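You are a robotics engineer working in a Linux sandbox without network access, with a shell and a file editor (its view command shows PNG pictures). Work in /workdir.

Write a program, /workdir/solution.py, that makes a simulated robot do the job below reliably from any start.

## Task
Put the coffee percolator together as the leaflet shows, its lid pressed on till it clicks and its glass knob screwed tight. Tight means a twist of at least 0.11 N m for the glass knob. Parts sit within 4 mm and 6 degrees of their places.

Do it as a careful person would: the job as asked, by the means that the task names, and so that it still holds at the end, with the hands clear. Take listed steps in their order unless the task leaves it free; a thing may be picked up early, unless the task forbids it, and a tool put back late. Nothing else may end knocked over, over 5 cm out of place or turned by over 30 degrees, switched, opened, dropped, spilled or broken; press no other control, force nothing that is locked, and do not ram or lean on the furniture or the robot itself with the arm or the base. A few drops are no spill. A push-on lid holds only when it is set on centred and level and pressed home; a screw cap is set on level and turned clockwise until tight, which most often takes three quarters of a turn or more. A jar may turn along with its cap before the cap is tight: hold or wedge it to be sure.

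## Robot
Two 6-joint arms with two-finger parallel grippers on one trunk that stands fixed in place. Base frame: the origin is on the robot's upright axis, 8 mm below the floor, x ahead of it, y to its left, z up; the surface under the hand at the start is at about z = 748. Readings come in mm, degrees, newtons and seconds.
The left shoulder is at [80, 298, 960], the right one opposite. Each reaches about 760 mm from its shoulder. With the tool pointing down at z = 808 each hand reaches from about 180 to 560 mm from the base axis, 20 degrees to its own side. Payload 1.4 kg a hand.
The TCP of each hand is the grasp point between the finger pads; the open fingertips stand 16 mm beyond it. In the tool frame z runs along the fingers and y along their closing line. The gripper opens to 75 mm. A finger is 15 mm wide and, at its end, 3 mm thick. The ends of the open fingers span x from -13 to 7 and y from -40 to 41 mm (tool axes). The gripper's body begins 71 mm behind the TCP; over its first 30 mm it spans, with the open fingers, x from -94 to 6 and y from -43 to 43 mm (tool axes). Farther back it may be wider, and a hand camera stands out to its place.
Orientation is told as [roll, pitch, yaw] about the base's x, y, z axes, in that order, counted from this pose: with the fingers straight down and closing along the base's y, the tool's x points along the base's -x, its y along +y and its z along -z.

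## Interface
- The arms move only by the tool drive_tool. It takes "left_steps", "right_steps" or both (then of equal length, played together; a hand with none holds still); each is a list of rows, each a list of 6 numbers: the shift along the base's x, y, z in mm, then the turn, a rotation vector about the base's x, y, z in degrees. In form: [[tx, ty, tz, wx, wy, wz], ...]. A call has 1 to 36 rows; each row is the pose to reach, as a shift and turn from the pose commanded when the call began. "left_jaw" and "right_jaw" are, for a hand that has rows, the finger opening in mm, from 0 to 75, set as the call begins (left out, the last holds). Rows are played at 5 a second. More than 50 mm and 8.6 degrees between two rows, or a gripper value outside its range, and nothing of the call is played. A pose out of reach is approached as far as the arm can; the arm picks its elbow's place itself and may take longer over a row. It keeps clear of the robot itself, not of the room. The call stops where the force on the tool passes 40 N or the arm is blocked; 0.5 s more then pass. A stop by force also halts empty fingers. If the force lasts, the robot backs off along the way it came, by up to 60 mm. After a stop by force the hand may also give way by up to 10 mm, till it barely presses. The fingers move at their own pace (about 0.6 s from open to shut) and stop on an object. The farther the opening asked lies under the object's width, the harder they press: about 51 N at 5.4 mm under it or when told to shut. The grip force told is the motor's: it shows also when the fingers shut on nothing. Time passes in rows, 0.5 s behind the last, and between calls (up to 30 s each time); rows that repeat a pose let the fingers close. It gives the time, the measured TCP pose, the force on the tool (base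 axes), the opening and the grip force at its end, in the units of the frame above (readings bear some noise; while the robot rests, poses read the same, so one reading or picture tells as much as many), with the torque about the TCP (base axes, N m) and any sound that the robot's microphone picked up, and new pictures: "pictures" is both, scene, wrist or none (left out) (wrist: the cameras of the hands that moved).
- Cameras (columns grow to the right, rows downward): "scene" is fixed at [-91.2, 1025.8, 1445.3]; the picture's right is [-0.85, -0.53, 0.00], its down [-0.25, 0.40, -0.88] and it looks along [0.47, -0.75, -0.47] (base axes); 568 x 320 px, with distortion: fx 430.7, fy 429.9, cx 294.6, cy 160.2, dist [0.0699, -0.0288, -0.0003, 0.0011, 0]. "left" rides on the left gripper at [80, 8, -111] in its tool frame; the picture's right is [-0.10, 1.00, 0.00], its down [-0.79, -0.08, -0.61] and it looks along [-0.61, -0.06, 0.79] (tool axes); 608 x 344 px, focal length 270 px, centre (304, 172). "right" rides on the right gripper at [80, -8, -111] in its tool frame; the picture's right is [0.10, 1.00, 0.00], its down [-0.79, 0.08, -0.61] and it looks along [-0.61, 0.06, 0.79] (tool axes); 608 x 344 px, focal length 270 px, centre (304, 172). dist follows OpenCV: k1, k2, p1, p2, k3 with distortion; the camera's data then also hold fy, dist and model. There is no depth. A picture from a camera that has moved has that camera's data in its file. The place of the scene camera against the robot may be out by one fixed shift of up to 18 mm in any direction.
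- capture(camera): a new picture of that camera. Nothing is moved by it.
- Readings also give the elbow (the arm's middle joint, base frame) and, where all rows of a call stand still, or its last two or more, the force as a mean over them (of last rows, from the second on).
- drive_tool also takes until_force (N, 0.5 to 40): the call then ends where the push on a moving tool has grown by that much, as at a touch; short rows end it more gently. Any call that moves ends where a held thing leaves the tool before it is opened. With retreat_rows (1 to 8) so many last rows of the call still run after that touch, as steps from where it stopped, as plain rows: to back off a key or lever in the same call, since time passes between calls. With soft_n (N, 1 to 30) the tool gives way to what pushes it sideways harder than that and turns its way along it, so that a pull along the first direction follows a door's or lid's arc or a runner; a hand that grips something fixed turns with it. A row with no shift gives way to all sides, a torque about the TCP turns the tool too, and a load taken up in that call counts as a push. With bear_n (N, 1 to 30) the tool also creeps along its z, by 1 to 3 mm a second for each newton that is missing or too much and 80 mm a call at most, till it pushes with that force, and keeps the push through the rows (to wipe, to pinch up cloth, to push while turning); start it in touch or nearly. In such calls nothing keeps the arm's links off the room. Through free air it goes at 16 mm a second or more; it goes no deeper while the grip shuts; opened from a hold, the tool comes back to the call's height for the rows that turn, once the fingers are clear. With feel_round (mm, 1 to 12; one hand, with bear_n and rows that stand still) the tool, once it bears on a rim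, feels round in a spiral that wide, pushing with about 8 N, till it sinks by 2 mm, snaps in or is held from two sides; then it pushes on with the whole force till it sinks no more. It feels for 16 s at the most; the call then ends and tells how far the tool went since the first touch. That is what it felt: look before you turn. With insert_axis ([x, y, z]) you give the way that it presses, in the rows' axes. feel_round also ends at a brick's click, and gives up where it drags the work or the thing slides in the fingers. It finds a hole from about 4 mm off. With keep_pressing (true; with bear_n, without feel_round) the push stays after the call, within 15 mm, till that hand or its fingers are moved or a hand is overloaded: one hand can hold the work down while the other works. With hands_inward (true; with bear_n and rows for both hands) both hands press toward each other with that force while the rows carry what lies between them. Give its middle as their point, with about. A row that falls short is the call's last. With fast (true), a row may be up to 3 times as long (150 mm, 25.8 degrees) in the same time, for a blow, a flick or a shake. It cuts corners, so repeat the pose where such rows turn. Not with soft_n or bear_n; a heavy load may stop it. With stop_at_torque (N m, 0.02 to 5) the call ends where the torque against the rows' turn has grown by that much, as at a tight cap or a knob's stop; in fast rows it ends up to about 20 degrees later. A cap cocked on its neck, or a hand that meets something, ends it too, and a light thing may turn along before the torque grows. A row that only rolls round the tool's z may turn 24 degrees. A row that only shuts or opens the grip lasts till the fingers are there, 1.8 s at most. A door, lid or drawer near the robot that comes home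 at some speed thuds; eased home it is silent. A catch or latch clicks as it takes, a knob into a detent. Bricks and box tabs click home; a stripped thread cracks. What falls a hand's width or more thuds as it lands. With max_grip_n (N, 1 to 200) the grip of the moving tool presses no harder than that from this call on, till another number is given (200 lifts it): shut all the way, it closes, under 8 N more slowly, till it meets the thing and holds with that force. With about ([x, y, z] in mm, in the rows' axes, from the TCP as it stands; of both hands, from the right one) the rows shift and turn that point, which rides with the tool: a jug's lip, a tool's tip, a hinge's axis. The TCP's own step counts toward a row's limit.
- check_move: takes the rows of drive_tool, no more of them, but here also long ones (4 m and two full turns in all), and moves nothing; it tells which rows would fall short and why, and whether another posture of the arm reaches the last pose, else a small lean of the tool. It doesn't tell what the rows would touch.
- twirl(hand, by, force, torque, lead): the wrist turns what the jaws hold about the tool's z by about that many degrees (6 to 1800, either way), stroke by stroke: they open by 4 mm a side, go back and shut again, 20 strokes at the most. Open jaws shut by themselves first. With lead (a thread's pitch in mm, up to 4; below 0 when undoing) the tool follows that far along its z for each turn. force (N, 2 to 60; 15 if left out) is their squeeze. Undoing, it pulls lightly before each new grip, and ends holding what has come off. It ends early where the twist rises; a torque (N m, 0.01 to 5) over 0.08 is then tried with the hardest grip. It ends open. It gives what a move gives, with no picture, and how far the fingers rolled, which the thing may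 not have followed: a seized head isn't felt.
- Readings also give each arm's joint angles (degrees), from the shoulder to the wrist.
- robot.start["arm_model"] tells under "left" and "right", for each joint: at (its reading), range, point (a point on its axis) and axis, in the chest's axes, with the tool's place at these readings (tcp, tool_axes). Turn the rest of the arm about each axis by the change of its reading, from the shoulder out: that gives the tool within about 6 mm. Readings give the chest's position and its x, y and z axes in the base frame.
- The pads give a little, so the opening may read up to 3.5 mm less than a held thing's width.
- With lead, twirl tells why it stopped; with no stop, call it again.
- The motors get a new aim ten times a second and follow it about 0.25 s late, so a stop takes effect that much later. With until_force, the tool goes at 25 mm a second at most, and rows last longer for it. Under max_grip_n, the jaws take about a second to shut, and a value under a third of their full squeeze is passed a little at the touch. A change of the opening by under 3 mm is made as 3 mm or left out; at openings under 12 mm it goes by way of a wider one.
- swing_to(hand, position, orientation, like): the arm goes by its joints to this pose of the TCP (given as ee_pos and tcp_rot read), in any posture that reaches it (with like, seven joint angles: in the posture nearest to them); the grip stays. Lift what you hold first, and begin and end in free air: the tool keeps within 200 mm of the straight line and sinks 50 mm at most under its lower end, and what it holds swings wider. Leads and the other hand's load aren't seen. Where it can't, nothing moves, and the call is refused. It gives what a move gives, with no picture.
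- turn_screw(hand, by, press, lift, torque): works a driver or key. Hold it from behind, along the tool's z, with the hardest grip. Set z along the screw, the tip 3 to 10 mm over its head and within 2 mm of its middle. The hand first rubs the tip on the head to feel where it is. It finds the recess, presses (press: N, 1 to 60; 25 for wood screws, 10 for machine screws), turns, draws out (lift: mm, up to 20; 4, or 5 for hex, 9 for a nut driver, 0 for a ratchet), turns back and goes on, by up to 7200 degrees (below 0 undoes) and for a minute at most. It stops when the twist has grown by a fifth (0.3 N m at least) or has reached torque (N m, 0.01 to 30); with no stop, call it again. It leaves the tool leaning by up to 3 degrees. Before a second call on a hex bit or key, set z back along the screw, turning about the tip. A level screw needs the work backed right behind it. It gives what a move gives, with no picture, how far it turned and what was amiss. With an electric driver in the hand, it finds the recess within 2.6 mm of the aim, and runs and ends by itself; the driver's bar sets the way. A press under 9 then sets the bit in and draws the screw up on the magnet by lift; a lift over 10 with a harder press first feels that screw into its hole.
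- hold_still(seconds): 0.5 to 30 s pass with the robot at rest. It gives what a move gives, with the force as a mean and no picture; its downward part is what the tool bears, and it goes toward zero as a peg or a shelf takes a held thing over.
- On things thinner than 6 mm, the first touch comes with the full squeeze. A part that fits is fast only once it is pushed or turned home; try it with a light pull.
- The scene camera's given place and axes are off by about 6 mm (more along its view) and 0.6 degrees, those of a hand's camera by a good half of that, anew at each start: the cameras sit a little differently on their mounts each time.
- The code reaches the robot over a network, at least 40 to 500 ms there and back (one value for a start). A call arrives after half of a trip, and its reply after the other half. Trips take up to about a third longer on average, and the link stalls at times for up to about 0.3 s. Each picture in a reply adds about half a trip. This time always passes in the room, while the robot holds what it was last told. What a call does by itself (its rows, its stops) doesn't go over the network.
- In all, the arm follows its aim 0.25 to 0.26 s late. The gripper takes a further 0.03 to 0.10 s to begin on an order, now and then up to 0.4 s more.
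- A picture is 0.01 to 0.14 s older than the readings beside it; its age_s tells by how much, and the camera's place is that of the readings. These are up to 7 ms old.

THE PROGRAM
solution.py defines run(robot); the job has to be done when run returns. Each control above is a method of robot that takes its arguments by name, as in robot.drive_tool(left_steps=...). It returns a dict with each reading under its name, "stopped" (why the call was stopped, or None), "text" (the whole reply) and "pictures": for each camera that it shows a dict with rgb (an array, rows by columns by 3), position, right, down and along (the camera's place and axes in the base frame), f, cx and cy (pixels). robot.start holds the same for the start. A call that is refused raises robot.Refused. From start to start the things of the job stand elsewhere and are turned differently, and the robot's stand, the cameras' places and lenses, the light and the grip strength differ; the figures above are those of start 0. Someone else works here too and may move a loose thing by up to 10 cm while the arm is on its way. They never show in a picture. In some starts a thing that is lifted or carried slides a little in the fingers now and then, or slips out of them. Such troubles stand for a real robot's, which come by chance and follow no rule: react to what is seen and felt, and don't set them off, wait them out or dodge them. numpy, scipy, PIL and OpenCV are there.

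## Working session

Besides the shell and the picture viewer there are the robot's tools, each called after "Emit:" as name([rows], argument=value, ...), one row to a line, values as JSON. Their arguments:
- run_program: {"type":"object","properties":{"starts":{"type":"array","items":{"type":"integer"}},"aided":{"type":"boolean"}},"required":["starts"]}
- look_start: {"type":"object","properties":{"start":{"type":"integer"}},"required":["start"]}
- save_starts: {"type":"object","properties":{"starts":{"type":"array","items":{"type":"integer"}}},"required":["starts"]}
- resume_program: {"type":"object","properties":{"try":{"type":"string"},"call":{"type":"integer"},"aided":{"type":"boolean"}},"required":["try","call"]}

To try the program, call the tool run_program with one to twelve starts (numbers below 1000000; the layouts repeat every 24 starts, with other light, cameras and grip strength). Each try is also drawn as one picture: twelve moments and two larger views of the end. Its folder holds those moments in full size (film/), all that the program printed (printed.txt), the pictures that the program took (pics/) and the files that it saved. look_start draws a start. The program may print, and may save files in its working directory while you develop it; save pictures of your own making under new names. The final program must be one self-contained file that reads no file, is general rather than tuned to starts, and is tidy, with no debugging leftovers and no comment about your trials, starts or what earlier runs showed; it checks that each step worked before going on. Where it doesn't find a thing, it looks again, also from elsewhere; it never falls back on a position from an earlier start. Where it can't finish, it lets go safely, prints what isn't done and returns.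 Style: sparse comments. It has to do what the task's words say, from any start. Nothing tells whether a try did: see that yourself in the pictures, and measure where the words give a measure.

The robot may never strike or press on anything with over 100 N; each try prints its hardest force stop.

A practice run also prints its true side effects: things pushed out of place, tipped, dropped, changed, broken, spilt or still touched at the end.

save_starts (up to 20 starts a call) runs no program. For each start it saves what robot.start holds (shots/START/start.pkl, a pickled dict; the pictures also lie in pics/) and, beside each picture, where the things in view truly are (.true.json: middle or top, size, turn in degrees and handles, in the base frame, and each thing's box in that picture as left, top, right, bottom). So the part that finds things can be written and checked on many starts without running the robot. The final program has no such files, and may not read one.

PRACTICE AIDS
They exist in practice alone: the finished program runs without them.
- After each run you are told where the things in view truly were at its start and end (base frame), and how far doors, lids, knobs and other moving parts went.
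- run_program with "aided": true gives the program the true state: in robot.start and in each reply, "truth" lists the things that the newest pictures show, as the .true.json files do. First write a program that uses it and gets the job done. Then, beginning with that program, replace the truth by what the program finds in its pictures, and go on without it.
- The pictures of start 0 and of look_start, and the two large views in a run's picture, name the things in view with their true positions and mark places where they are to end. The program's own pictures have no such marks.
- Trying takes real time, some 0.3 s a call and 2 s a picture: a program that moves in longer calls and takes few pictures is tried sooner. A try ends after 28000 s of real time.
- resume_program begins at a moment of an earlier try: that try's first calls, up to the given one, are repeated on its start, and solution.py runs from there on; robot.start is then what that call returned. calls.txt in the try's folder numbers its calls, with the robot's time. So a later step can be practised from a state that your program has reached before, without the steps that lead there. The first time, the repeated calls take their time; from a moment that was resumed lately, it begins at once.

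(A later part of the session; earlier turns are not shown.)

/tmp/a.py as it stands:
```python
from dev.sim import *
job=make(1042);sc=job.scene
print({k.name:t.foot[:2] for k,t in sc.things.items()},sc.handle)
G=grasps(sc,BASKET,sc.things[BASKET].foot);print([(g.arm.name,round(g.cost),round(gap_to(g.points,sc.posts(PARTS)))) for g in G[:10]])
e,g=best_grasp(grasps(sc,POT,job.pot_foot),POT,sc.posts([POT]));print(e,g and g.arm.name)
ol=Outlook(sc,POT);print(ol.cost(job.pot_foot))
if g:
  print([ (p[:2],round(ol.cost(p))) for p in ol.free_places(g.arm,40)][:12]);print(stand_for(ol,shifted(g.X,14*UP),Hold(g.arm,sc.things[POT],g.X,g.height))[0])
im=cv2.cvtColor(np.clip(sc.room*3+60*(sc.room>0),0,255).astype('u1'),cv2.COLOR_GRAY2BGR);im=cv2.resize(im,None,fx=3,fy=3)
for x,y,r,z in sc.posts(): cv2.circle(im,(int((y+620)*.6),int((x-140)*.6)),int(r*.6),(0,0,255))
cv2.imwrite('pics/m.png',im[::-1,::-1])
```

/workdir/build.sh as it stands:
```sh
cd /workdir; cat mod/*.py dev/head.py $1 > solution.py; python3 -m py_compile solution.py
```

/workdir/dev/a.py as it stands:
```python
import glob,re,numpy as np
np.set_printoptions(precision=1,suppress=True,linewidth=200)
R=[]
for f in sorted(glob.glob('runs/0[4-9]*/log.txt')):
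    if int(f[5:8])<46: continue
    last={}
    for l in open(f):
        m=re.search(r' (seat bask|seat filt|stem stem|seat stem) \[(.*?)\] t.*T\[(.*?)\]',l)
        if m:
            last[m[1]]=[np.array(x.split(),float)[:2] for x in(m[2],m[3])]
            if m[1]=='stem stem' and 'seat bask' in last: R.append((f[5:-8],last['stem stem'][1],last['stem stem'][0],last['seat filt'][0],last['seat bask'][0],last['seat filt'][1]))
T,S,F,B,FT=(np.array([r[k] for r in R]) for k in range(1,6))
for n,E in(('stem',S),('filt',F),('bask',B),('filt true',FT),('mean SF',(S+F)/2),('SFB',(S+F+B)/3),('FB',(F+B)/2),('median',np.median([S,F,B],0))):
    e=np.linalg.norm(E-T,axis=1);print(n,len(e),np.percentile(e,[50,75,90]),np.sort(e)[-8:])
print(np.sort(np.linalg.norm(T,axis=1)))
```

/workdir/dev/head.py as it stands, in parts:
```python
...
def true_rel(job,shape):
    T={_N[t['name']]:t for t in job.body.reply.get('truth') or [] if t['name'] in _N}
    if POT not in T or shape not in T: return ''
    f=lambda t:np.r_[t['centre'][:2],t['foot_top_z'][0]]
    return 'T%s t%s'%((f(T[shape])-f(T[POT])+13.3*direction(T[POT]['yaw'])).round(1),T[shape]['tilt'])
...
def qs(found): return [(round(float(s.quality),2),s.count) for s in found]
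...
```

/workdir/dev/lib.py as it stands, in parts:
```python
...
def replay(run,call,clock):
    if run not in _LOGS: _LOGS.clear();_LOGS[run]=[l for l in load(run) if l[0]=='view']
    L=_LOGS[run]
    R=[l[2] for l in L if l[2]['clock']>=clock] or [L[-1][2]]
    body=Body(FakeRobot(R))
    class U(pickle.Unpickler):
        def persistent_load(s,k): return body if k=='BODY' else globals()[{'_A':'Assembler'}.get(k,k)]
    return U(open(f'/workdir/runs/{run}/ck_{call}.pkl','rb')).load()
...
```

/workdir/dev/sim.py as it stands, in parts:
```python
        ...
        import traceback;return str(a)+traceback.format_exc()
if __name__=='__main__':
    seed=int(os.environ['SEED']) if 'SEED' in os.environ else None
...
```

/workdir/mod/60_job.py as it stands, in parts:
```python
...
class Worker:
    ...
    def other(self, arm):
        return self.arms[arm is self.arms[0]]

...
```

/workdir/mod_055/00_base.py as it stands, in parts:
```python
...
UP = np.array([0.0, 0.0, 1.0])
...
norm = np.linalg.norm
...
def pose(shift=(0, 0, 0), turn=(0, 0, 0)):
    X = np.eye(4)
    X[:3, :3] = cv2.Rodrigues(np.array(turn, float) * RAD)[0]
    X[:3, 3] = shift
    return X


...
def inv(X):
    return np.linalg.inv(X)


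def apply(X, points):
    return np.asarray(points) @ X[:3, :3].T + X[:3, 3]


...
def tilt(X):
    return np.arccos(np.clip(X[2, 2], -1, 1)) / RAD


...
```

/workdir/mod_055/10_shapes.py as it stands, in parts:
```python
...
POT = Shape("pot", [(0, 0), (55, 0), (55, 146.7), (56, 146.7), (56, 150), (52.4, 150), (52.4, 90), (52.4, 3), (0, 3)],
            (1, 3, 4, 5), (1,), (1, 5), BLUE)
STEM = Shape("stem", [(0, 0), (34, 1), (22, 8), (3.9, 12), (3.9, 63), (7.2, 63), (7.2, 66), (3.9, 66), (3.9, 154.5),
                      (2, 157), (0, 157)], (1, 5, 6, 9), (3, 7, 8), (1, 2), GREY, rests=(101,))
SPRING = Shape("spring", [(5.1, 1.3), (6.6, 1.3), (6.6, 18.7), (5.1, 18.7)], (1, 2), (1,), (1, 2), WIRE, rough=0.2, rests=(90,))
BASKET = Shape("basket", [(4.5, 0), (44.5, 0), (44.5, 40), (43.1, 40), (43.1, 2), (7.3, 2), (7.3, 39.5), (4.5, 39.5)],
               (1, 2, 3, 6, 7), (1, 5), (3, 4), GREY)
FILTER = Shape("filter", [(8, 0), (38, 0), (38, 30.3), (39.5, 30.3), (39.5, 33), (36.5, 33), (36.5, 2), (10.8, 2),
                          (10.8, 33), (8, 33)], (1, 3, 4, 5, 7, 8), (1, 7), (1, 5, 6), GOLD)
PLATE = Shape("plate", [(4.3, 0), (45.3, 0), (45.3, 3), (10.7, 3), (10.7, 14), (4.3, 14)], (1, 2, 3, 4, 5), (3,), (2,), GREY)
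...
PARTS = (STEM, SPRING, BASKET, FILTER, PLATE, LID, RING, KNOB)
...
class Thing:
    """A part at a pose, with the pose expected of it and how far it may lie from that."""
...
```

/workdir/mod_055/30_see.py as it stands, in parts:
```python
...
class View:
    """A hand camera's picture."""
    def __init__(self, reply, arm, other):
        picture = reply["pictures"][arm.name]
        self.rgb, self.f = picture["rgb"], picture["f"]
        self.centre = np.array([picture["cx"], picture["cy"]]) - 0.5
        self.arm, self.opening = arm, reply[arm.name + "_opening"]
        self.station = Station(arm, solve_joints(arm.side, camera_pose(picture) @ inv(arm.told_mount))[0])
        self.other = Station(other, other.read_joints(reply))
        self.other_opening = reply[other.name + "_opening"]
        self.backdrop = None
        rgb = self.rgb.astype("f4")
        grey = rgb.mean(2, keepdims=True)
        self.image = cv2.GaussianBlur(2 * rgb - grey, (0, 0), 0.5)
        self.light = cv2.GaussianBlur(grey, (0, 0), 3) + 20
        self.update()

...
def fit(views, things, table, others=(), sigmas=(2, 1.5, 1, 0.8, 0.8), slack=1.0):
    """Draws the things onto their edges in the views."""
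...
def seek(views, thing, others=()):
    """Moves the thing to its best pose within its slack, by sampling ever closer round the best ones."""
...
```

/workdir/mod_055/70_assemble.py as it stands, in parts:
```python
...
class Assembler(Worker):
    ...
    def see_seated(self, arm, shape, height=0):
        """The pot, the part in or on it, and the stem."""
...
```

View /workdir/pics/m.png

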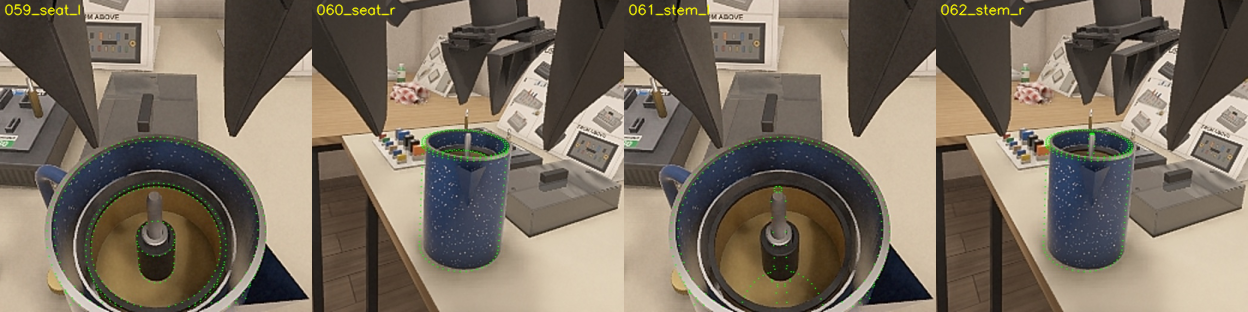

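```bash
cd /workdir && sed -i "s/and 'seat bask' in last:/and 'seat bask' in last and 'seat filt' in last:/" dev/a.py && python3 -m dev.a; grep -n "def shift" -A14 mod/30_see.py; grep -n "^def fit(" -A32 mod/30_see.py; grep -n "^def seek" -A36 mod/30_see.py; python3 - <<'E'
import cv2,glob,numpy as np
ims=[]
for k in (55,57,60,62):
    im=cv2.imread(glob.glob('/workdir/runs/056_start506/my/%03d*'%k)[0]);ims.append(cv2.resize(im[310:570,530:700],None,fx=1.8,fy=1.8))
cv2.imwrite('/workdir/pics/m.png',np.hstack(ims))
E
```

```text
stem 41 [1.3 1.7 5.6] [2.3 2.7 3.1 5.6 5.6 5.7 6.  6.2]
filt 41 [1.  1.6 2.2] [1.9 1.9 2.  2.2 2.5 2.6 2.7 4.2]
bask 41 [1.3 1.7 2.1] [1.8 1.8 2.1 2.1 2.2 2.4 2.4 3.3]
filt true 41 [1.  1.  1.4] [1.4 1.4 1.4 1.4 1.4 1.4 2.2 2.2]
mean SF 41 [1.2 1.6 2.6] [1.8 2.1 2.3 2.6 2.8 3.2 3.3 3.3]
SFB 41 [1.1 1.6 2.1] [1.8 1.8 1.9 2.1 2.2 2.2 2.2 2.2]
FB 41 [1.1 1.5 1.9] [1.6 1.6 1.9 1.9 2.  2.  2.1 2.6]
median 41 [1.1 1.4 1.7] [1.6 1.7 1.7 1.7 1.7 1.9 2.  2.3]
[0.5 0.9 0.9 0.9 1.  1.  1.1 1.1 1.1 1.1 1.2 1.2 1.3 1.4 1.4 1.4 1.4 1.4 1.4 1.4 1.6 1.6 1.6 1.6 1.6 1.6 1.7 1.7 1.7 1.8 1.8 1.9 1.9 2.  2.1 2.1 2.2 2.3 2.3 2.3 2.7]
58:    def shift(self, by):
59-        """Takes the picture to have been made that far from where the readings say, and only roughly there."""
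60-        self.station.fix[:3] += by @ self.tool[:3, :3]
61-        self.station.slack = (5, 5, 5, 0.3, 0.3, 0.3)
62-        self.update()
63-
64-    def project(self, points):
65-        return self.centre + self.f * points[..., :2] / np.maximum(points[..., 2:], 1)
66-
67-    def pixels(self, points):
68-        return self.project(apply(inv(self.X), points))
69-
70-    def index(self, uv):
71-        rows, columns = self.clear.shape
72-        return np.clip(uv[..., 1] + 0.5, 0, rows - 1).astype(int), np.clip(uv[..., 0] + 0.5, 0, columns - 1).astype(int)
301:def fit(views, things, table, others=(), sigmas=(2, 1.5, 1, 0.8, 0.8), slack=1.0):
302-    """Draws the things onto their edges in the views."""
303-    sightings = []
304-    for sigma in sigmas:
305-        sightings = [s for view in views for thing in things if (s := view.sight(thing, sigma, [*things, *others]))]
306-        adjust(sightings, table, slack=slack)
307-        for view in views:
308-            view.X = view.station.camera()
309-    return sightings
310-
311-
312-def seek(views, thing, others=()):
313-    """Moves the thing to its best pose within its slack, by sampling ever closer round the best ones."""
314-    raters = [view.rater(thing, others) for view in views]
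315-    random = np.random.default_rng(0)
316-    steps = random.normal(size=(3000, 6)) * random.uniform(0.2, 1.4, (3000, 1))
317-    for spread in (0.3, 0.15, 0.08, 0):
318-        steps[:, 5] = 0
319-        moves = steps * thing.slack
320-        changes = np.tile(np.eye(4), (len(steps), 1, 1))
321-        changes[:, :3, :3] = Rotation.from_rotvec(moves[:, 3:], degrees=True).as_matrix()
322-        changes[:, :3, 3] = moves[:, :3] + thing.pivot * (UP - changes[:, :3, 2])
323-        scores = np.mean([rate(changes) for rate in raters], 0) - 0.008 * (steps ** 2).sum(1)
324-        best = steps[np.argsort(-scores)[:50]]
325-        steps = np.vstack([best, np.repeat(best, 24, 0) + spread * random.normal(size=(1200, 6)) * random.random((1200, 6))])
326-    thing.X = thing.X @ changes[scores.argmax()]
327-    return scores.max()
328-
329-
330-def quality(sightings, thing):
331-    own = [s for s in sightings if s.thing is thing]
332-    return sum(s.quality * s.count for s in own) / (sum(s.count for s in own) + 3)
333-
312:def seek(views, thing, others=()):
313-    """Moves the thing to its best pose within its slack, by sampling ever closer round the best ones."""
314-    raters = [view.rater(thing, others) for view in views]
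315-    random = np.random.default_rng(0)
316-    steps = random.normal(size=(3000, 6)) * random.uniform(0.2, 1.4, (3000, 1))
317-    for spread in (0.3, 0.15, 0.08, 0):
318-        steps[:, 5] = 0
319-        moves = steps * thing.slack
320-        changes = np.tile(np.eye(4), (len(steps), 1, 1))
321-        changes[:, :3, :3] = Rotation.from_rotvec(moves[:, 3:], degrees=True).as_matrix()
322-        changes[:, :3, 3] = moves[:, :3] + thing.pivot * (UP - changes[:, :3, 2])
323-        scores = np.mean([rate(changes) for rate in raters], 0) - 0.008 * (steps ** 2).sum(1)
324-        best = steps[np.argsort(-scores)[:50]]
325-        steps = np.vstack([best, np.repeat(best, 24, 0) + spread * random.normal(size=(1200, 6)) * random.random((1200, 6))])
326-    thing.X = thing.X @ changes[scores.argmax()]
327-    return scores.max()
328-
329-
330-def quality(sightings, thing):
331-    own = [s for s in sightings if s.thing is thing]
332-    return sum(s.quality * s.count for s in own) / (sum(s.count for s in own) + 3)
333-
334-
335-def fit_mount(views):
336-    """Finds where a camera truly sits on its hand, from the outline of the fingers."""
337-    arm = views[0].arm
338-    given = inv(arm.mount)
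339-    Z = given
340-    ends = list(zip(FINGER_EDGE[:-1], FINGER_EDGE[1:], (10, 8, 8, 6, 8, 1, 3, 8, 10, 14, 14)))
341-    points = np.vstack([a + (np.arange(n)[:, None] + 0.5) / n * (b - a) for a, b, n in ends])
342-    tangents = np.vstack([np.tile(unit(b - a), (n, 1)) for a, b, n in ends])
343-    J = carry(np.eye(4), arm.mount)
344-    weight = J.T @ np.diag(np.array([3, 3, 3, 0.3, 0.3, 0.3]) ** -2.0) @ J
345-    for sigma in (10, 8, 6, 4, 3, 2, 2, 1.5, 1, 1, 0.8):
346-        found = [view.match(Z, (points + (0, view.opening / 2, 0)) * flip, tangents * flip, sigma, 0.2)
347-                 for view in views for flip in ((1, 1, 1), (1, -1, 1))]
348-        pull = sum(s.b for s in found) + weight @ twist(inv(Z) @ given)
```

View /workdir/pics/m.png

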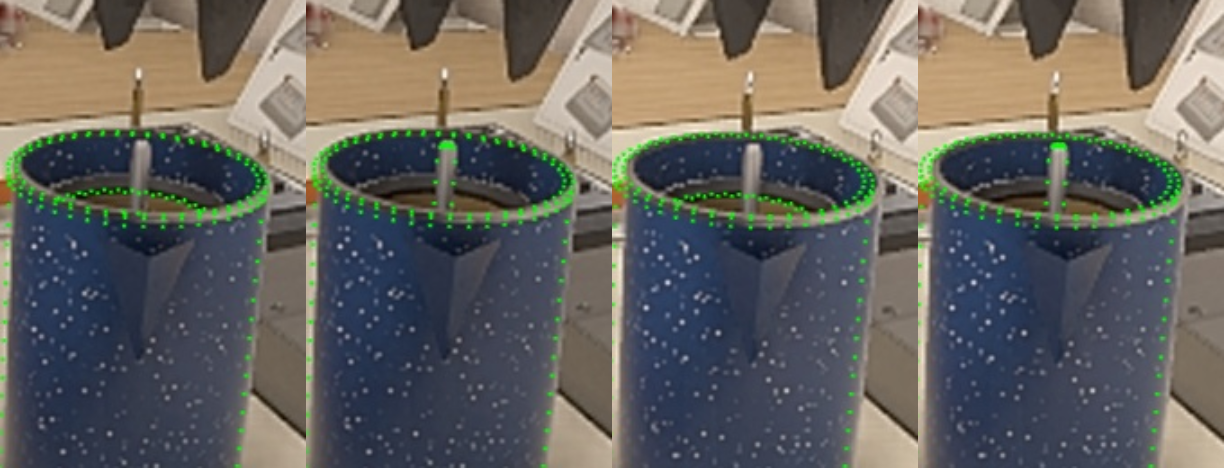

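```bash
cd /workdir && sed -n 1,57p mod/30_see.py; grep -n "^def adjust" -A52 mod/30_see.py; cat > dev/b.py <<'E'
from dev.lib import *
job=replay('056_start506',260,390.6);R=job.body.robot.replies
A={a.name:a for a in job.arms}
for r in R[:4]:
    a=A[list(r['pictures'])[0]];print(a.name,r['clock'])
    for slack in((3,3,2,.4,.4,1),(6,6,3,.4,.4,1),(9,9,5,1,1,1)):
        v=View(r,a,job.other(a));cover=[Thing(FILTER,pose(job.pot_foot+93*UP))]
        pot=Thing(POT,pose(job.pot_foot),slack,False,150);s=seek([v],pot,cover);d=pot.top-job.pot_foot-150*UP
        f=fit([v],[pot],0,cover,slack=.01);print('  ',round(s,2),d,pot.top-job.pot_foot-150*UP,round(tilt(pot.X),2),qs(f))
E
python3 -m dev.b
```

```text
# ---------------------------------------------------------------- seeing

def ramp(x, low, high):
    return np.clip((x - low) / (high - low), 0, 1)


@dataclass(eq=False)
class Station:
    """Where a picture was taken from: joint readings, a correction of the tool's pose, and how large that may be."""
    arm: Limb
    q: np.ndarray
    fix: np.ndarray = field(default_factory=lambda: np.zeros(6))
    slack: tuple = (0.5, 0.5, 0.5, 0.1, 0.1, 0.1)

    def frames(self):
        return chain(self.arm.side, self.q, self.arm.errors)

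    def camera(self):
        return self.frames()[6] @ motion(self.fix) @ self.arm.mount


class View:
    """A hand camera's picture."""

    def __init__(self, reply, arm, other):
        picture = reply["pictures"][arm.name]
        self.rgb, self.f = picture["rgb"], picture["f"]
        self.centre = np.array([picture["cx"], picture["cy"]]) - 0.5
        self.arm, self.opening = arm, reply[arm.name + "_opening"]
        self.station = Station(arm, solve_joints(arm.side, camera_pose(picture) @ inv(arm.told_mount))[0])
        self.other = Station(other, other.read_joints(reply))
        self.other_opening = reply[other.name + "_opening"]
        self.backdrop = None
        rgb = self.rgb.astype("f4")
        grey = rgb.mean(2, keepdims=True)
        self.image = cv2.GaussianBlur(2 * rgb - grey, (0, 0), 0.5)
        self.light = cv2.GaussianBlur(grey, (0, 0), 3) + 20
        self.update()

    def update(self):
        self.X = self.station.camera()
        beside = inv(self.X) @ self.other.frames()[6]
        self.clear = self.uncovered([apply(inv(self.arm.mount), piece) for piece in hand_pieces(self.opening)[:-1]], 3)
        self.clear &= self.uncovered([apply(beside, piece) for piece in hand_pieces(self.other_opening) + list(CAMERA_PIECES)], 1)
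        self.clear = np.pad(self.clear[4:-4, 4:-4], 4)

    def uncovered(self, pieces, margin):
        covered = np.zeros(self.rgb.shape[:2], "u1")
        for piece in pieces:
            if piece[:, 2].min() > 5:
                cv2.fillConvexPoly(covered, cv2.convexHull(self.project(piece).round().astype("i4")), 1)
        return cv2.dilate(covered, np.ones((2 * margin + 1,) * 2, "u1")) == 0

    @property
    def tool(self):
        return self.X @ inv(self.arm.mount)

254:def adjust(sightings, table, arms=(), slack=1.0, doubt=np.inf):
255-    """One least-squares step for the things, the stations and the given arms. Returns the table's height."""
256-    things, stations = (list(dict.fromkeys(getattr(s, key) for s in sightings)) for key in ("thing", "station"))
257-    slots, size = {}, 1
258-    for block in things + stations + list(arms):
259-        width = 42 if block in arms else 6
260-        slots[block], size = np.arange(size, size + width), size + width
261-    H, b = np.zeros((size, size)), np.zeros(size)
262-
263-    def add(where, J, weight, pull):
264-        H[np.ix_(where, where)] += J.T @ weight @ J
265-        b[where] += J.T @ pull
266-
267-    H[0, 0] = 1e-3 if arms else 1e9
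268-    for thing in things:
269-        if thing.on_table:
270-            thing.expected[2, 3] = table
271-        weight = inv(thing.spread @ thing.spread.T)
272-        J = np.c_[np.eye(6), [0, 0, -thing.on_table, 0, 0, 0]]
273-        add(np.r_[slots[thing], 0], J, weight, weight @ twist(inv(thing.X) @ thing.expected))
274-    for station in stations:
275-        weight = np.diag((np.array(station.slack) * slack) ** -2)
276-        add(slots[station], np.eye(6), weight, -weight @ station.fix)
277-    for arm in arms:
278-        add(slots[arm], np.eye(42), LINK_ERROR_WEIGHTS, -LINK_ERROR_WEIGHTS @ arm.errors)
279-    frames = {station: station.frames() for station in stations}
280-    for s in sightings:
281-        station, links = s.station, frames[s.station]
282-        error = twist(inv(links[6] @ motion(station.fix) @ station.arm.mount @ s.Z) @ s.thing.X)
283-        pull = s.b - s.H @ error
284-        s.misfit = pull @ np.linalg.solve(s.H + 1e-3 * np.eye(6), pull) + norm(station.fix / station.slack / slack) ** 2
285-        where, J = [slots[s.thing], slots[station]], [np.eye(6), -carry(links[6], s.thing.X)]
286-        if station.arm in arms:
287-            where.append(slots[station.arm])
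288-            J += [-carry(link, s.thing.X) for link in links]
289-        trust = 1 / (1 + s.misfit / doubt)
290-        add(np.concatenate(where), np.hstack(J), s.H * trust, pull * trust)
291-    step = np.linalg.solve(H, b)
292-    for thing in things:
293-        thing.X = thing.X @ motion(step[slots[thing]])
294-    for station in stations:
295-        station.fix = station.fix + step[slots[station]]
296-    for arm in arms:
297-        arm.errors = arm.errors + step[slots[arm]]
298-    return table + step[0]
299-
300-
301-def fit(views, things, table, others=(), sigmas=(2, 1.5, 1, 0.8, 0.8), slack=1.0):
302-    """Draws the things onto their edges in the views."""
303-    sightings = []
304-    for sigma in sigmas:
305-        sightings = [s for view in views for thing in things if (s := view.sight(thing, sigma, [*things, *others]))]
306-        adjust(sightings, table, slack=slack)
right 390.6
   -0.0 [-0.02 -0.    0.05] [-0.02 -0.    0.05] 0.01 []
   -0.0 [-0.04 -0.    0.08] [-0.04 -0.    0.08] 0.01 []
   -0.0 [-0.07 -0.01  0.13] [-0.07 -0.01  0.13] 0.02 []
left 402.6
   0.34 [-1.81  2.21  2.29] [-2.25  1.9   1.79] 0.1 [(0.68, 297)]
   0.35 [-1.95  2.13  2.13] [-2.6   2.02  2.38] 0.33 [(0.69, 297)]
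   0.36 [-2.34  1.85  3.87] [-2.95  2.03  5.24] 0.28 [(0.85, 294)]
right 402.6
   0.5 [1.51 1.72 1.43] [2.89 2.8  1.69] 0.28 [(0.82, 308)]
   0.51 [4.76 5.04 0.45] [3.25 3.46 1.42] 0.21 [(0.82, 306)]
   0.52 [ 5.36  6.03 -0.42] [3.1  2.81 1.72] 0.49 [(0.83, 306)]
left 424.8
   0.41 [-0.11 -0.8  -0.25] [-0.2  -1.27  0.22] 0.26 [(0.79, 161)]
   0.41 [ 1.74 -0.5  -1.96] [-0.29 -1.3   0.34] 0.26 [(0.79, 161)]
   0.42 [ 1.53 -0.55 -1.82] [-0.32 -1.4   0.36] 0.4 [(0.79, 163)]
```

```bash
cd /workdir && cat > dev/b.py <<'E'
from dev.lib import *
import dev.lib as L
from multiprocessing import Pool
L.say=lambda*a:0
def one(run):
    out=[]
    for call,tag,clock in cks(run):
        if tag!='settle': continue
        job=replay(run,call,clock+.01);R=job.body.robot.replies;shape=PARTS[len(job.done)]
        for s in job.scene.sightings: s.station.__dict__.setdefault('expected',np.zeros(6))
        if shape is SPRING: shape=STEM
        r=R[0];A={a.name:a for a in job.arms};arm=A[list(r['pictures'])[0]];job.body.reply=r
        r2={'truth':r['truth']+R[1]['truth']}
        T,TS=true_rel(r2,shape),true_rel(r2,STEM)
        try: pot,part,stem=job.see_seated(arm,shape)
        except Setback as e: print(run,e);continue
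        if T: rel=inv(pot.X)@part.X;out.append((shape.name,apply(inv(pot.X),part.middle)-shape.height/2*UP-T[0],tilt(rel)-T[1]))
        if TS and shape in(BASKET,FILTER,PLATE): out.append(('axis '+shape.name,job.axis-TS[0]*(1,1,0),0))
    return out
if __name__=='__main__':
    runs=[os.path.basename(d) for d in sorted(glob.glob('runs/049_*')+glob.glob('runs/050_*')+glob.glob('runs/056_*'))]
    with Pool(2) as P: R=sum(P.map(one,runs,1),[])
    for n in dict.fromkeys(r[0] for r in R):
        E=np.array([r[1] for r in R if r[0]==n]);e=norm(E[:,:2],axis=1);t=np.array([r[2] for r in R if r[0]==n])
        print('%-12s'%n,len(e),'xy',np.percentile(e,[50,90,100]),'z',np.percentile(E[:,2],[0,50,100]),'tilt',np.percentile(t,[50,100]))
E
python3 -m dev.b; python3 - <<'E'
from dev.ed import sub
sub('30','''    slack: tuple = (0.5, 0.5, 0.5, 0.1, 0.1, 0.1)

''','''    expected: np.ndarray = field(default_factory=lambda: np.zeros(6))
    slack: tuple = (0.5, 0.5, 0.5, 0.1, 0.1, 0.1)

''')
sub('30','a correction of the tool\'s pose, and how large that may be.','a correction of the tool\'s pose, and what is expected of that.')
sub('30','''        self.station.slack = (5, 5, 5, 0.3, 0.3, 0.3)
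''','''        self.station.expected, self.station.slack = self.station.fix.copy(), (5, 5, 5, 0.3, 0.3, 0.3)
''')
sub('30','weight, -weight @ station.fix)','weight, weight @ (station.expected - station.fix))')
E
python3 -m dev.b; grep -n "slack=0.01\|station.slack" mod/*.py | cut -c1-170
```

```text
049_start284 the basket is not to be seen in its place
049_start284 the basket is not to be seen in its place
049_start284 the basket is not to be seen in its place
049_start284 the basket is not to be seen in its place
049_start284 the basket is not to be seen in its place
stem         51 xy [1.08 1.97 2.8 ] z [-0.72  0.03  1.41] tilt [0.06 0.37]
basket       24 xy [0.88 1.6  2.37] z [-1.14  0.15  3.19] tilt [0.46 3.29]
axis basket  24 xy [0.96 1.36 1.71] z [0. 0. 0.] tilt [0. 0.]
filter       24 xy [0.93 1.71 2.08] z [-4.47 -2.13  0.69] tilt [0.96 2.69]
axis filter  24 xy [1.33 1.91 2.65] z [0. 0. 0.] tilt [0. 0.]
plate        23 xy [0.82 1.44 1.57] z [-0.89  0.23  3.71] tilt [0.82 1.9 ]
axis plate   23 xy [0.9  1.4  1.43] z [0. 0. 0.] tilt [0. 0.]
lid          23 xy [1.69 2.71 3.51] z [-2.47 -0.86  2.84] tilt [0.35 1.76]
seal ring    23 xy [1.03 1.47 2.71] z [-1.7  -0.11  6.29] tilt [0.68 3.81]
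knob         23 xy [1.32 2.29 2.8 ] z [-1.96  0.75  1.97] tilt [0.46 1.74]
049_start284 the basket is not to be seen in its place
049_start284 the basket is not to be seen in its place
049_start284 the basket is not to be seen in its place
049_start284 the basket is not to be seen in its place
049_start284 the basket is not to be seen in its place
stem         51 xy [0.83 1.46 1.97] z [-0.22  0.55  1.65] tilt [0.06 0.37]
basket       24 xy [0.74 1.02 1.7 ] z [0.42 1.2  2.54] tilt [0.42 1.28]
axis basket  24 xy [0.68 1.06 1.69] z [0. 0. 0.] tilt [0. 0.]
filter       24 xy [0.76 1.29 1.96] z [-2.17 -1.43  0.41] tilt [0.8  2.05]
axis filter  24 xy [0.71 1.28 1.74] z [0. 0. 0.] tilt [0. 0.]
plate        23 xy [0.74 1.22 1.36] z [0.28 1.37 3.38] tilt [0.42 1.75]
axis plate   23 xy [0.66 1.25 1.36] z [0. 0. 0.] tilt [0. 0.]
lid          23 xy [1.62 2.7  3.51] z [-2.48 -0.86  2.85] tilt [0.34 1.77]
seal ring    23 xy [0.85 1.16 1.52] z [-0.46  0.56  5.86] tilt [0.52 2.01]
knob         23 xy [1.32 2.28 2.79] z [-1.63  0.75  1.98] tilt [0.59 1.76]
mod/30_see.py:62:        self.station.expected, self.station.slack = self.station.fix.copy(), (5, 5, 5, 0.3, 0.3, 0.3)
mod/30_see.py:276:        weight = np.diag((np.array(station.slack) * slack) ** -2)
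mod/30_see.py:285:        s.misfit = pull @ np.linalg.solve(s.H + 1e-3 * np.eye(6), pull) + norm(station.fix / station.slack / slack) ** 2
mod/40_scene.py:41:            found = fit([view], [thing], self.table, sigmas=(4, 3, 2, 2, 1.5, 1, 0.8), slack=0.01)
mod/40_scene.py:105:                match = quality(fit(near, [things[k]], self.table, others, slack=0.01), things[k])
mod/70_assemble.py:33:                if quality(fit([view], [pot], 0, cover, slack=0.01), pot) < 0.4:
mod/70_assemble.py:37:        views[0].station.slack = (0.01,) * 6
mod/70_assemble.py:86:            found = fit(views, [part], 0, others, slack=0.01)
mod/70_assemble.py:96:            found = fit(views, [stem], 0, [pot, part, *below], slack=0.01)
```

```bash
cd /workdir; sh build.sh; grep -h "seat seal" runs/049_*/log.txt runs/050_*/log.txt | cut -c1-120 | sort -k6 | awk 'NR<=40' | grep -vE " 16[123]\.[0-9 ]*\] t[012]"
```

```text
#87#88 seat seal [ -0.3   0.7 165.7] t1.0 [(0.34, 152), (0.37, 67)] T[ -0.3  -0.1 164. ] t13 
```

Emit:
run_program(starts=[515,1125,1037,1042,506,1059,1085,1102], aided=true)

```text
start 515: the program ran to its end; ended at 632 s after 348 calls; force stops 1, the hardest at 40 N; side effects: panel cover was pushed out of place; picture: runs/063_start515/film.png
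truly, at the start (base frame, mm): percolator pot middle [686.0, 99.0, 823.0], turned 171.0 degrees; pump stem middle [496.0, 118.0, 827.0], turned 65.0 degrees; stem spring middle [796.0, 273.0, 758.0], turned 68.0 degrees; coffee basket middle [626.0, 249.0, 768.0], turned -108.0 degrees; mesh filter middle [472.0, 308.0, 765.0], turned 27.0 degrees; spreader plate middle [761.0, -61.0, 755.0], turned 127.0 degrees; seal ring middle [616.0, -89.0, 752.0], turned -107.0 degrees; percolator lid middle [470.0, -79.0, 767.0], turned 88.0 degrees; glass knob middle [483.0, 29.0, 764.0], turned 77.0 degrees; rubber grommet middle [523.0, -423.0, 755.0], turned -88.0 degrees; rubber grommet middle [524.0, -475.0, 755.0], turned -88.0 degrees; burner thumb nut middle [526.0, -532.0, 754.0], turned -88.0 degrees; large burner cap middle [607.0, -409.0, 752.0], turned -88.0 degrees; large flame ring middle [605.0, -498.0, 753.0], turned -88.0 degrees; large burner head middle [608.0, -586.0, 759.0], turned -88.0 degrees
truly, at the end (base frame, mm): percolator pot middle [589.0, 97.0, 823.0], turned 134.0 degrees; pump stem middle [598.0, 87.0, 831.0], turned 67.0 degrees; stem spring middle [773.0, 282.0, 758.0], turned 51.0 degrees; coffee basket middle [457.0, 110.0, 768.0], turned -153.0 degrees; mesh filter middle [472.0, 308.0, 765.0], turned 27.0 degrees; spreader plate middle [761.0, -61.0, 755.0], turned 127.0 degrees; seal ring middle [616.0, -89.0, 752.0], turned -107.0 degrees; percolator lid middle [470.0, -79.0, 767.0], turned 88.0 degrees; glass knob middle [483.0, 29.0, 764.0], turned 77.0 degrees; rubber grommet middle [523.0, -423.0, 755.0], turned -88.0 degrees; rubber grommet middle [524.0, -475.0, 755.0], turned -88.0 degrees; large burner cap middle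 [607.0, -409.0, 752.0], turned -88.0 degrees; large flame ring middle [605.0, -498.0, 753.0], turned -88.0 degrees
Setback: stopped in row 2 (left hand): the force on the tool passed its limit at 40 N (the readings are from after the stop); the commanded pose is now the measured one
Setback: the fingers missed the spring
Setback: a move was refused (row 1 steps farther than a row can; nothing moved)
Setback: the fingers missed the spring
Setback: there is no room for the spring
Not fitted: spring, basket, filter, plate, lid, seal ring, knob

start 1125: the program ran to its end; ended at 540 s after 244 calls; force stops 0; side effects: none; picture: runs/063_start1125/film.png
truly, at the start (base frame, mm): percolator pot middle [587.0, 7.0, 825.0], turned -89.0 degrees; pump stem middle [708.0, 199.0, 828.0], turned -46.0 degrees; stem spring middle [745.0, 57.0, 760.0], turned 110.0 degrees; coffee basket middle [590.0, 236.0, 770.0], turned 77.0 degrees; mesh filter middle [432.0, 228.0, 766.0], turned 164.0 degrees; spreader plate middle [634.0, -183.0, 757.0], turned 2.0 degrees; seal ring middle [750.0, -72.0, 754.0], turned -27.0 degrees; percolator lid middle [472.0, -206.0, 769.0], turned 165.0 degrees; glass knob middle [444.0, -54.0, 765.0], turned -79.0 degrees; rubber grommet middle [468.0, -489.0, 756.0], turned -93.0 degrees; rubber grommet middle [466.0, -541.0, 756.0], turned -93.0 degrees; burner thumb nut middle [463.0, -598.0, 756.0], turned -93.0 degrees; large burner cap middle [554.0, -482.0, 754.0], turned -93.0 degrees; large flame ring middle [544.0, -571.0, 754.0], turned -93.0 degrees; cover thumb nut middle [485.0, 429.0, 756.0], turned -93.0 degrees; large burner head middle [540.0, -659.0, 761.0], turned -93.0 degrees
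truly, at the end (base frame, mm): percolator pot middle [453.0, 67.0, 825.0], turned -56.0 degrees; pump stem middle [446.0, 77.0, 832.0], turned -72.0 degrees; stem spring middle [730.0, -37.0, 757.0], turned -29.0 degrees; coffee basket middle [590.0, 236.0, 770.0], turned 77.0 degrees; mesh filter middle [432.0, 228.0, 766.0], turned 164.0 degrees; spreader plate middle [634.0, -183.0, 757.0], turned 2.0 degrees; seal ring middle [750.0, -73.0, 754.0], turned -27.0 degrees; percolator lid middle [472.0, -206.0, 769.0], turned 165.0 degrees; glass knob middle [444.0, -54.0, 765.0], turned -79.0 degrees; rubber grommet middle [468.0, -489.0, 756.0], turned -93.0 degrees; rubber grommet middle [466.0, -541.0, 756.0], turned -93.0 degrees; large burner cap middle [554.0, -482.0, 754.0], turned -93.0 degrees; burner thumb nut middle [463.0, -598.0, 756.0], turned -93.0 degrees; large flame ring middle [544.0, -571.0, 754.0], turned -93.0 degrees; panel cover middle [657.0, 366.0, 781.0], turned -3.0 degrees
Setback: the fingers missed the spring
Setback: the fallen spring is out of reach
Setback: the fallen spring is out of reach
Setback: the fallen spring is out of reach
Setback: the fallen spring is out of reach
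Not fitted: spring, basket, filter, plate, lid, seal ring, knob

start 1037: the program ran to its end; ended at 870 s after 567 calls; force stops 0; side effects: none; picture: runs/063_start1037/film.png
truly, at the start (base frame, mm): percolator pot middle [549.0, -101.0, 824.0], turned -8.0 degrees; pump stem middle [756.0, 144.0, 827.0], turned 156.0 degrees; stem spring middle [471.0, 175.0, 759.0], turned -104.0 degrees; coffee basket middle [600.0, 53.0, 769.0], turned 127.0 degrees; mesh filter middle [581.0, 196.0, 766.0], turned 86.0 degrees; spreader plate middle [747.0, -167.0, 756.0], turned 164.0 degrees; seal ring middle [756.0, -65.0, 753.0], turned 89.0 degrees; percolator lid middle [587.0, -261.0, 768.0], turned 76.0 degrees; glass knob middle [432.0, -298.0, 765.0], turned -150.0 degrees; rubber grommet middle [461.0, -540.0, 755.0], turned -94.0 degrees; rubber grommet middle [457.0, -592.0, 755.0], turned -94.0 degrees; burner thumb nut middle [453.0, -649.0, 755.0], turned -94.0 degrees; large burner cap middle [547.0, -535.0, 753.0], turned -94.0 degrees; cover thumb nut middle [507.0, 378.0, 755.0], turned -94.0 degrees; large flame ring middle [535.0, -624.0, 753.0], turned -94.0 degrees
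truly, at the end (base frame, mm): percolator pot middle [446.0, -41.0, 824.0], turned -4.0 degrees; seal ring middle [433.0, -40.0, 915.0], turned 136.0 degrees; percolator lid middle [433.0, -40.0, 910.0], turned 93.0 degrees; glass knob middle [433.0, -40.0, 935.0], turned -119.0 degrees; rubber grommet middle [461.0, -540.0, 755.0], turned -94.0 degrees; rubber grommet middle [457.0, -592.0, 755.0], turned -94.0 degrees; large burner cap middle [547.0, -535.0, 753.0], turned -94.0 degrees; burner thumb nut middle [453.0, -649.0, 755.0], turned -94.0 degrees
The percolator is assembled.

start 1042: the program ran to its end; ended at 894 s after 571 calls; force stops 0; side effects: none; picture: runs/063_start1042/film.png
truly, at the start (base frame, mm): percolator pot middle [601.0, -184.0, 823.0], turned 54.0 degrees; pump stem middle [695.0, -283.0, 827.0], turned -68.0 degrees; stem spring middle [576.0, -32.0, 758.0], turned 148.0 degrees; coffee basket middle [702.0, 5.0, 768.0], turned -121.0 degrees; mesh filter middle [648.0, 129.0, 765.0], turned 159.0 degrees; spreader plate middle [558.0, -361.0, 755.0], turned -134.0 degrees; seal ring middle [511.0, -80.0, 752.0], turned 108.0 degrees; percolator lid middle [414.0, -292.0, 767.0], turned 95.0 degrees; glass knob middle [549.0, 17.0, 764.0], turned 46.0 degrees; rubber grommet middle [215.0, -504.0, 755.0], turned -128.0 degrees; large burner cap middle [289.0, -548.0, 752.0], turned -128.0 degrees; rubber grommet middle [183.0, -545.0, 755.0], turned -128.0 degrees; large flame ring middle [230.0, -615.0, 753.0], turned -128.0 degrees; burner thumb nut middle [148.0, -589.0, 754.0], turned -128.0 degrees; drip bowl middle [390.0, -622.0, 754.0], turned -128.0 degrees; large burner head middle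 [175.0, -684.0, 759.0], turned -128.0 degrees
truly, at the end (base frame, mm): percolator pot middle [414.0, -150.0, 823.0], turned 91.0 degrees; seal ring middle [414.0, -162.0, 914.0], turned 154.0 degrees; percolator lid middle [414.0, -163.0, 909.0], turned 35.0 degrees; glass knob middle [414.0, -163.0, 934.0], turned 43.0 degrees; rubber grommet middle [215.0, -504.0, 755.0], turned -128.0 degrees; large burner cap middle [289.0, -548.0, 752.0], turned -128.0 degrees; rubber grommet middle [183.0, -545.0, 755.0], turned -128.0 degrees; large flame ring middle [230.0, -615.0, 753.0], turned -128.0 degrees; burner thumb nut middle [148.0, -589.0, 754.0], turned -128.0 degrees; drip bowl middle [390.0, -622.0, 754.0], turned -128.0 degrees; large burner head middle [175.0, -684.0, 759.0], turned -128.0 degrees; pan support middle [297.0, -739.0, 780.0], turned -128.0 degrees
Setback: the basket is not where it was
The percolator is assembled.

start 506: the program ran to its end; ended at 875 s after 533 calls; force stops 0; side effects: none; picture: runs/063_start506/film.png
truly, at the start (base frame, mm): percolator pot middle [685.0, 36.0, 825.0], turned 9.0 degrees; pump stem middle [752.0, 202.0, 828.0], turned -23.0 degrees; stem spring middle [483.0, -165.0, 760.0], turned -76.0 degrees; coffee basket middle [552.0, 305.0, 770.0], turned -12.0 degrees; mesh filter middle [524.0, 116.0, 766.0], turned -176.0 degrees; spreader plate middle [736.0, -97.0, 757.0], turned -85.0 degrees; seal ring middle [574.0, 205.0, 754.0], turned -93.0 degrees; percolator lid middle [592.0, -117.0, 769.0], turned -83.0 degrees; glass knob middle [546.0, 10.0, 765.0], turned 10.0 degrees; cover thumb nut middle [506.0, 493.0, 756.0], turned -87.0 degrees; cover thumb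 nut middle [503.0, 568.0, 756.0], turned -87.0 degrees; rubber grommet middle [573.0, -424.0, 756.0], turned -87.0 degrees; rubber grommet middle [576.0, -476.0, 756.0], turned -87.0 degrees; burner thumb nut middle [578.0, -532.0, 756.0], turned -87.0 degrees
truly, at the end (base frame, mm): percolator pot middle [479.0, 407.0, 825.0], turned 60.0 degrees; spreader plate middle [471.0, 396.0, 886.0], turned 0.0 degrees; seal ring middle [473.0, 396.0, 916.0], turned -72.0 degrees; percolator lid middle [473.0, 396.0, 911.0], turned -41.0 degrees; glass knob middle [473.0, 396.0, 935.0], turned 43.0 degrees; cover thumb nut middle [506.0, 493.0, 756.0], turned -87.0 degrees; rubber grommet middle [573.0, -424.0, 756.0], turned -87.0 degrees; cover thumb nut middle [503.0, 568.0, 756.0], turned -87.0 degrees; rubber grommet middle [576.0, -476.0, 756.0], turned -87.0 degrees
Setback: the lid is not where it was
The percolator is assembled.

start 1059: the program ran to its end; ended at 1044 s after 671 calls; force stops 0; side effects: none; picture: runs/063_start1059/film.png
truly, at the start (base frame, mm): percolator pot middle [675.0, -44.0, 824.0], turned 28.0 degrees; pump stem middle [794.0, 122.0, 827.0], turned -103.0 degrees; stem spring middle [531.0, -92.0, 759.0], turned -141.0 degrees; coffee basket middle [543.0, 248.0, 769.0], turned -12.0 degrees; mesh filter middle [513.0, 85.0, 765.0], turned -174.0 degrees; spreader plate middle [793.0, -233.0, 756.0], turned 55.0 degrees; seal ring middle [499.0, -145.0, 753.0], turned -6.0 degrees; percolator lid middle [606.0, -242.0, 768.0], turned 112.0 degrees; glass knob middle [610.0, 140.0, 764.0], turned -95.0 degrees; cover thumb nut middle [570.0, 396.0, 755.0], turned -94.0 degrees; cover thumb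 nut middle [576.0, 471.0, 755.0], turned -94.0 degrees
truly, at the end (base frame, mm): percolator pot middle [564.0, -15.0, 824.0], turned 28.0 degrees; seal ring middle [552.0, -21.0, 915.0], turned -58.0 degrees; percolator lid middle [552.0, -21.0, 910.0], turned 127.0 degrees; glass knob middle [552.0, -21.0, 934.0], turned -122.0 degrees; rubber grommet middle [524.0, -521.0, 755.0], turned -94.0 degrees; cover thumb nut middle [576.0, 471.0, 755.0], turned -94.0 degrees; rubber grommet middle [520.0, -573.0, 755.0], turned -94.0 degrees; burner thumb nut middle [515.0, -630.0, 755.0], turned -94.0 degrees; large burner cap middle [609.0, -517.0, 753.0], turned -94.0 degrees
The percolator is assembled.

start 1085: the program ran to its end; ended at 835 s after 497 calls; force stops 0; side effects: none; picture: runs/063_start1085/film.png
truly, at the start (base frame, mm): percolator pot middle [574.0, -47.0, 806.0], turned 37.0 degrees; pump stem middle [547.0, 273.0, 809.0], turned -159.0 degrees; stem spring middle [323.0, 93.0, 741.0], turned -59.0 degrees; coffee basket middle [501.0, 98.0, 751.0], turned 172.0 degrees; mesh filter middle [386.0, 187.0, 747.0], turned 131.0 degrees; spreader plate middle [760.0, 47.0, 738.0], turned -151.0 degrees; seal ring middle [694.0, 125.0, 735.0], turned 134.0 degrees; percolator lid middle [714.0, -132.0, 750.0], turned 121.0 degrees; glass knob middle [630.0, -269.0, 746.0], turned -105.0 degrees; cover thumb nut middle [205.0, 262.0, 737.0], turned -49.0 degrees; panel cover middle [374.0, 334.0, 762.0], turned 41.0 degrees; cover thumb nut middle [156.0, 319.0, 737.0], turned -49.0 degrees; fuse panel middle [227.0, 498.0, 782.0], turned -49.0 degrees
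truly, at the end (base frame, mm): percolator pot middle [443.0, -18.0, 806.0], turned 4.0 degrees; seal ring middle [430.0, -19.0, 897.0], turned 96.0 degrees; percolator lid middle [430.0, -18.0, 892.0], turned 134.0 degrees; glass knob middle [430.0, -18.0, 916.0], turned -84.0 degrees; panel cover middle [374.0, 334.0, 762.0], turned 41.0 degrees; cover thumb nut middle [205.0, 262.0, 737.0], turned -49.0 degrees; cover thumb nut middle [156.0, 319.0, 737.0], turned -49.0 degrees; fuse panel middle [227.0, 498.0, 782.0], turned -49.0 degrees; spares holder middle [30.0, 474.0, 740.0], turned -49.0 degrees; leaflet middle [438.0, 679.0, 863.0], turned -49.0 degrees
Setback: the seal ring is not where it was
The percolator is assembled.

start 1102: the program ran to its end; ended at 859 s after 543 calls; force stops 0; side effects: none; picture: runs/063_start1102/film.png
truly, at the start (base frame, mm): percolator pot middle [651.0, -118.0, 825.0], turned -99.0 degrees; pump stem middle [738.0, 193.0, 828.0], turned -96.0 degrees; stem spring middle [563.0, 51.0, 760.0], turned -17.0 degrees; coffee basket middle [602.0, 150.0, 770.0], turned -120.0 degrees; mesh filter middle [464.0, 181.0, 766.0], turned -152.0 degrees; spreader plate middle [655.0, -289.0, 757.0], turned 87.0 degrees; seal ring middle [649.0, 44.0, 754.0], turned 177.0 degrees; percolator lid middle [475.0, -236.0, 769.0], turned 9.0 degrees; glass knob middle [501.0, -73.0, 765.0], turned 27.0 degrees; cover thumb nut middle [467.0, 425.0, 756.0], turned -86.0 degrees; cover thumb nut middle [473.0, 350.0, 756.0], turned -86.0 degrees; spares holder middle [457.0, 625.0, 759.0], turned -86.0 degrees; rubber grommet middle [568.0, -564.0, 756.0], turned -86.0 degrees; fuse panel middle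 [630.0, 528.0, 800.0], turned -86.0 degrees
truly, at the end (base frame, mm): percolator pot middle [575.0, -169.0, 825.0], turned -118.0 degrees; seal ring middle [582.0, -157.0, 916.0], turned 65.0 degrees; percolator lid middle [582.0, -157.0, 911.0], turned 27.0 degrees; glass knob middle [582.0, -157.0, 939.0], turned -23.0 degrees; cover thumb nut middle [473.0, 350.0, 756.0], turned -86.0 degrees; panel cover middle [652.0, 309.0, 781.0], turned 4.0 degrees; rubber grommet middle [568.0, -564.0, 756.0], turned -86.0 degrees
Setback: the spring is not where it was
The percolator is assembled.
```

```bash
cd /workdir; sed -n '/ck .* knob/,$p' runs/063_start1102/log.txt | cut -c1-150
```

```text
== ck 432 knob 680.7
knob right cost 2.07 pitch 33.0 h 3.5 t 680.7
#113 pick [(0.63, 130)] [2.05 1.61 0.92] [ 24.36  19.87 -46.95]
#114 pick [(0.6, 174)] [ 3.54 -0.29  0.9 ] [ 1.29 -2.22 -0.92]
#115 pick [(0.63, 177), (0.67, 179)] [4.17 0.44 0.28] [ 0.52 -0.16  0.26]
 grip 38.9 21.7
== ck 448 over pot 712.1
#116#117 held knob [ -2.5   3.  214.4] t0.2 [(0.86, 192), (0.75, 111), (0.7, 312), (0.75, 51)] T[ -3.2   3.3 214. ] t0 
#118#119 held knob [  0.7  -2.5 184.9] t2.8 [(0.82, 156), (0.77, 112), (0.7, 294), (0.64, 51)] T[ -1.2  -2.7 185. ] t0 
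#120#121 held knob [  0.    0.5 184.6] t0.9 [(0.82, 145), (0.71, 111), (0.71, 294), (0.77, 47)] T[ -0.2   0.3 184. ] t2 
#122#123 held knob [  0.4   0.  177.2] t2.0 [(0.81, 165), (0.76, 111), (0.74, 260), (0.74, 47)] T[ -0.    0.1 178. ] t0 
 twist 30 6 [0.11, -0.06, 0.11] [-7.4, -3.7, 3.1]
#124#125 seat knob [  0.2   0.4 177.4] t0.9 [(0.72, 182), (0.85, 34)] T[ -0.   -0.9 177. ] t0 
 twist 45 6 [-0.05, -0.16, 0.1] [-1.0, -0.6, 4.5]
 twist 30 6 [0.03, -0.01, 0.13] [-4.4, -2.4, 5.1]
#126#127 seat knob [  0.2   0.4 176.4] t0.4 [(0.69, 186), (0.66, 49)] T[ -0.   -0.9 177. ] t0 
 twist 45 6 [-0.07, 0.06, 0.09] [3.2, 0.1, 8.2]
 twist 30 6 [-0.02, 0.09, 0.12] [-6.2, -2.7, 3.6]
#128#129 seat knob [  0.4   0.4 175.6] t0.4 [(0.74, 180), (0.68, 41)] T[ -0.   -0.9 176. ] t0 
 twist 45 6 [0.0, -0.12, 0.11] [-1.9, -0.3, 3.8]
 twist 30 6 [0.04, 0.09, 0.11] [-6.3, -3.8, 3.7]
#130#131 seat knob [  0.2   0.3 174.8] t0.7 [(0.72, 182), (0.78, 38)] T[ -0.    0.1 175. ] t0 
 twist 45 6 [0.07, -0.15, 0.12] [-0.3, -0.3, 5.4]
 twist 30 6 [0.16, -0.29, 0.09] [-7.0, -3.4, 4.3]
#132#133 seat knob [  0.5   0.6 173.8] t0.6 [(0.76, 184), (0.68, 41)] T[ -0.   -0.9 174. ] t0 
 twist 45 6 [-0.06, -0.03, 0.24] [6.1, 1.1, 6.6]
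 twist 6 16 [0.07, -0.04, 0.2] [4.6, 0.1, 14.9]
 twist 6 22 [0.19, -0.11, 0.3] [-3.0, -2.0, 19.2]
== ck 535 settle 841.0
#134#135 seat knob [ -0.5   1.4 173.9] t0.7 [(0.79, 135), (0.71, 80)] T[  0.8   0.3 173. ] t0 
END ['stem', 'spring', 'basket', 'filter', 'plate', 'lid', 'seal ring', 'knob'] 859.1 543
```

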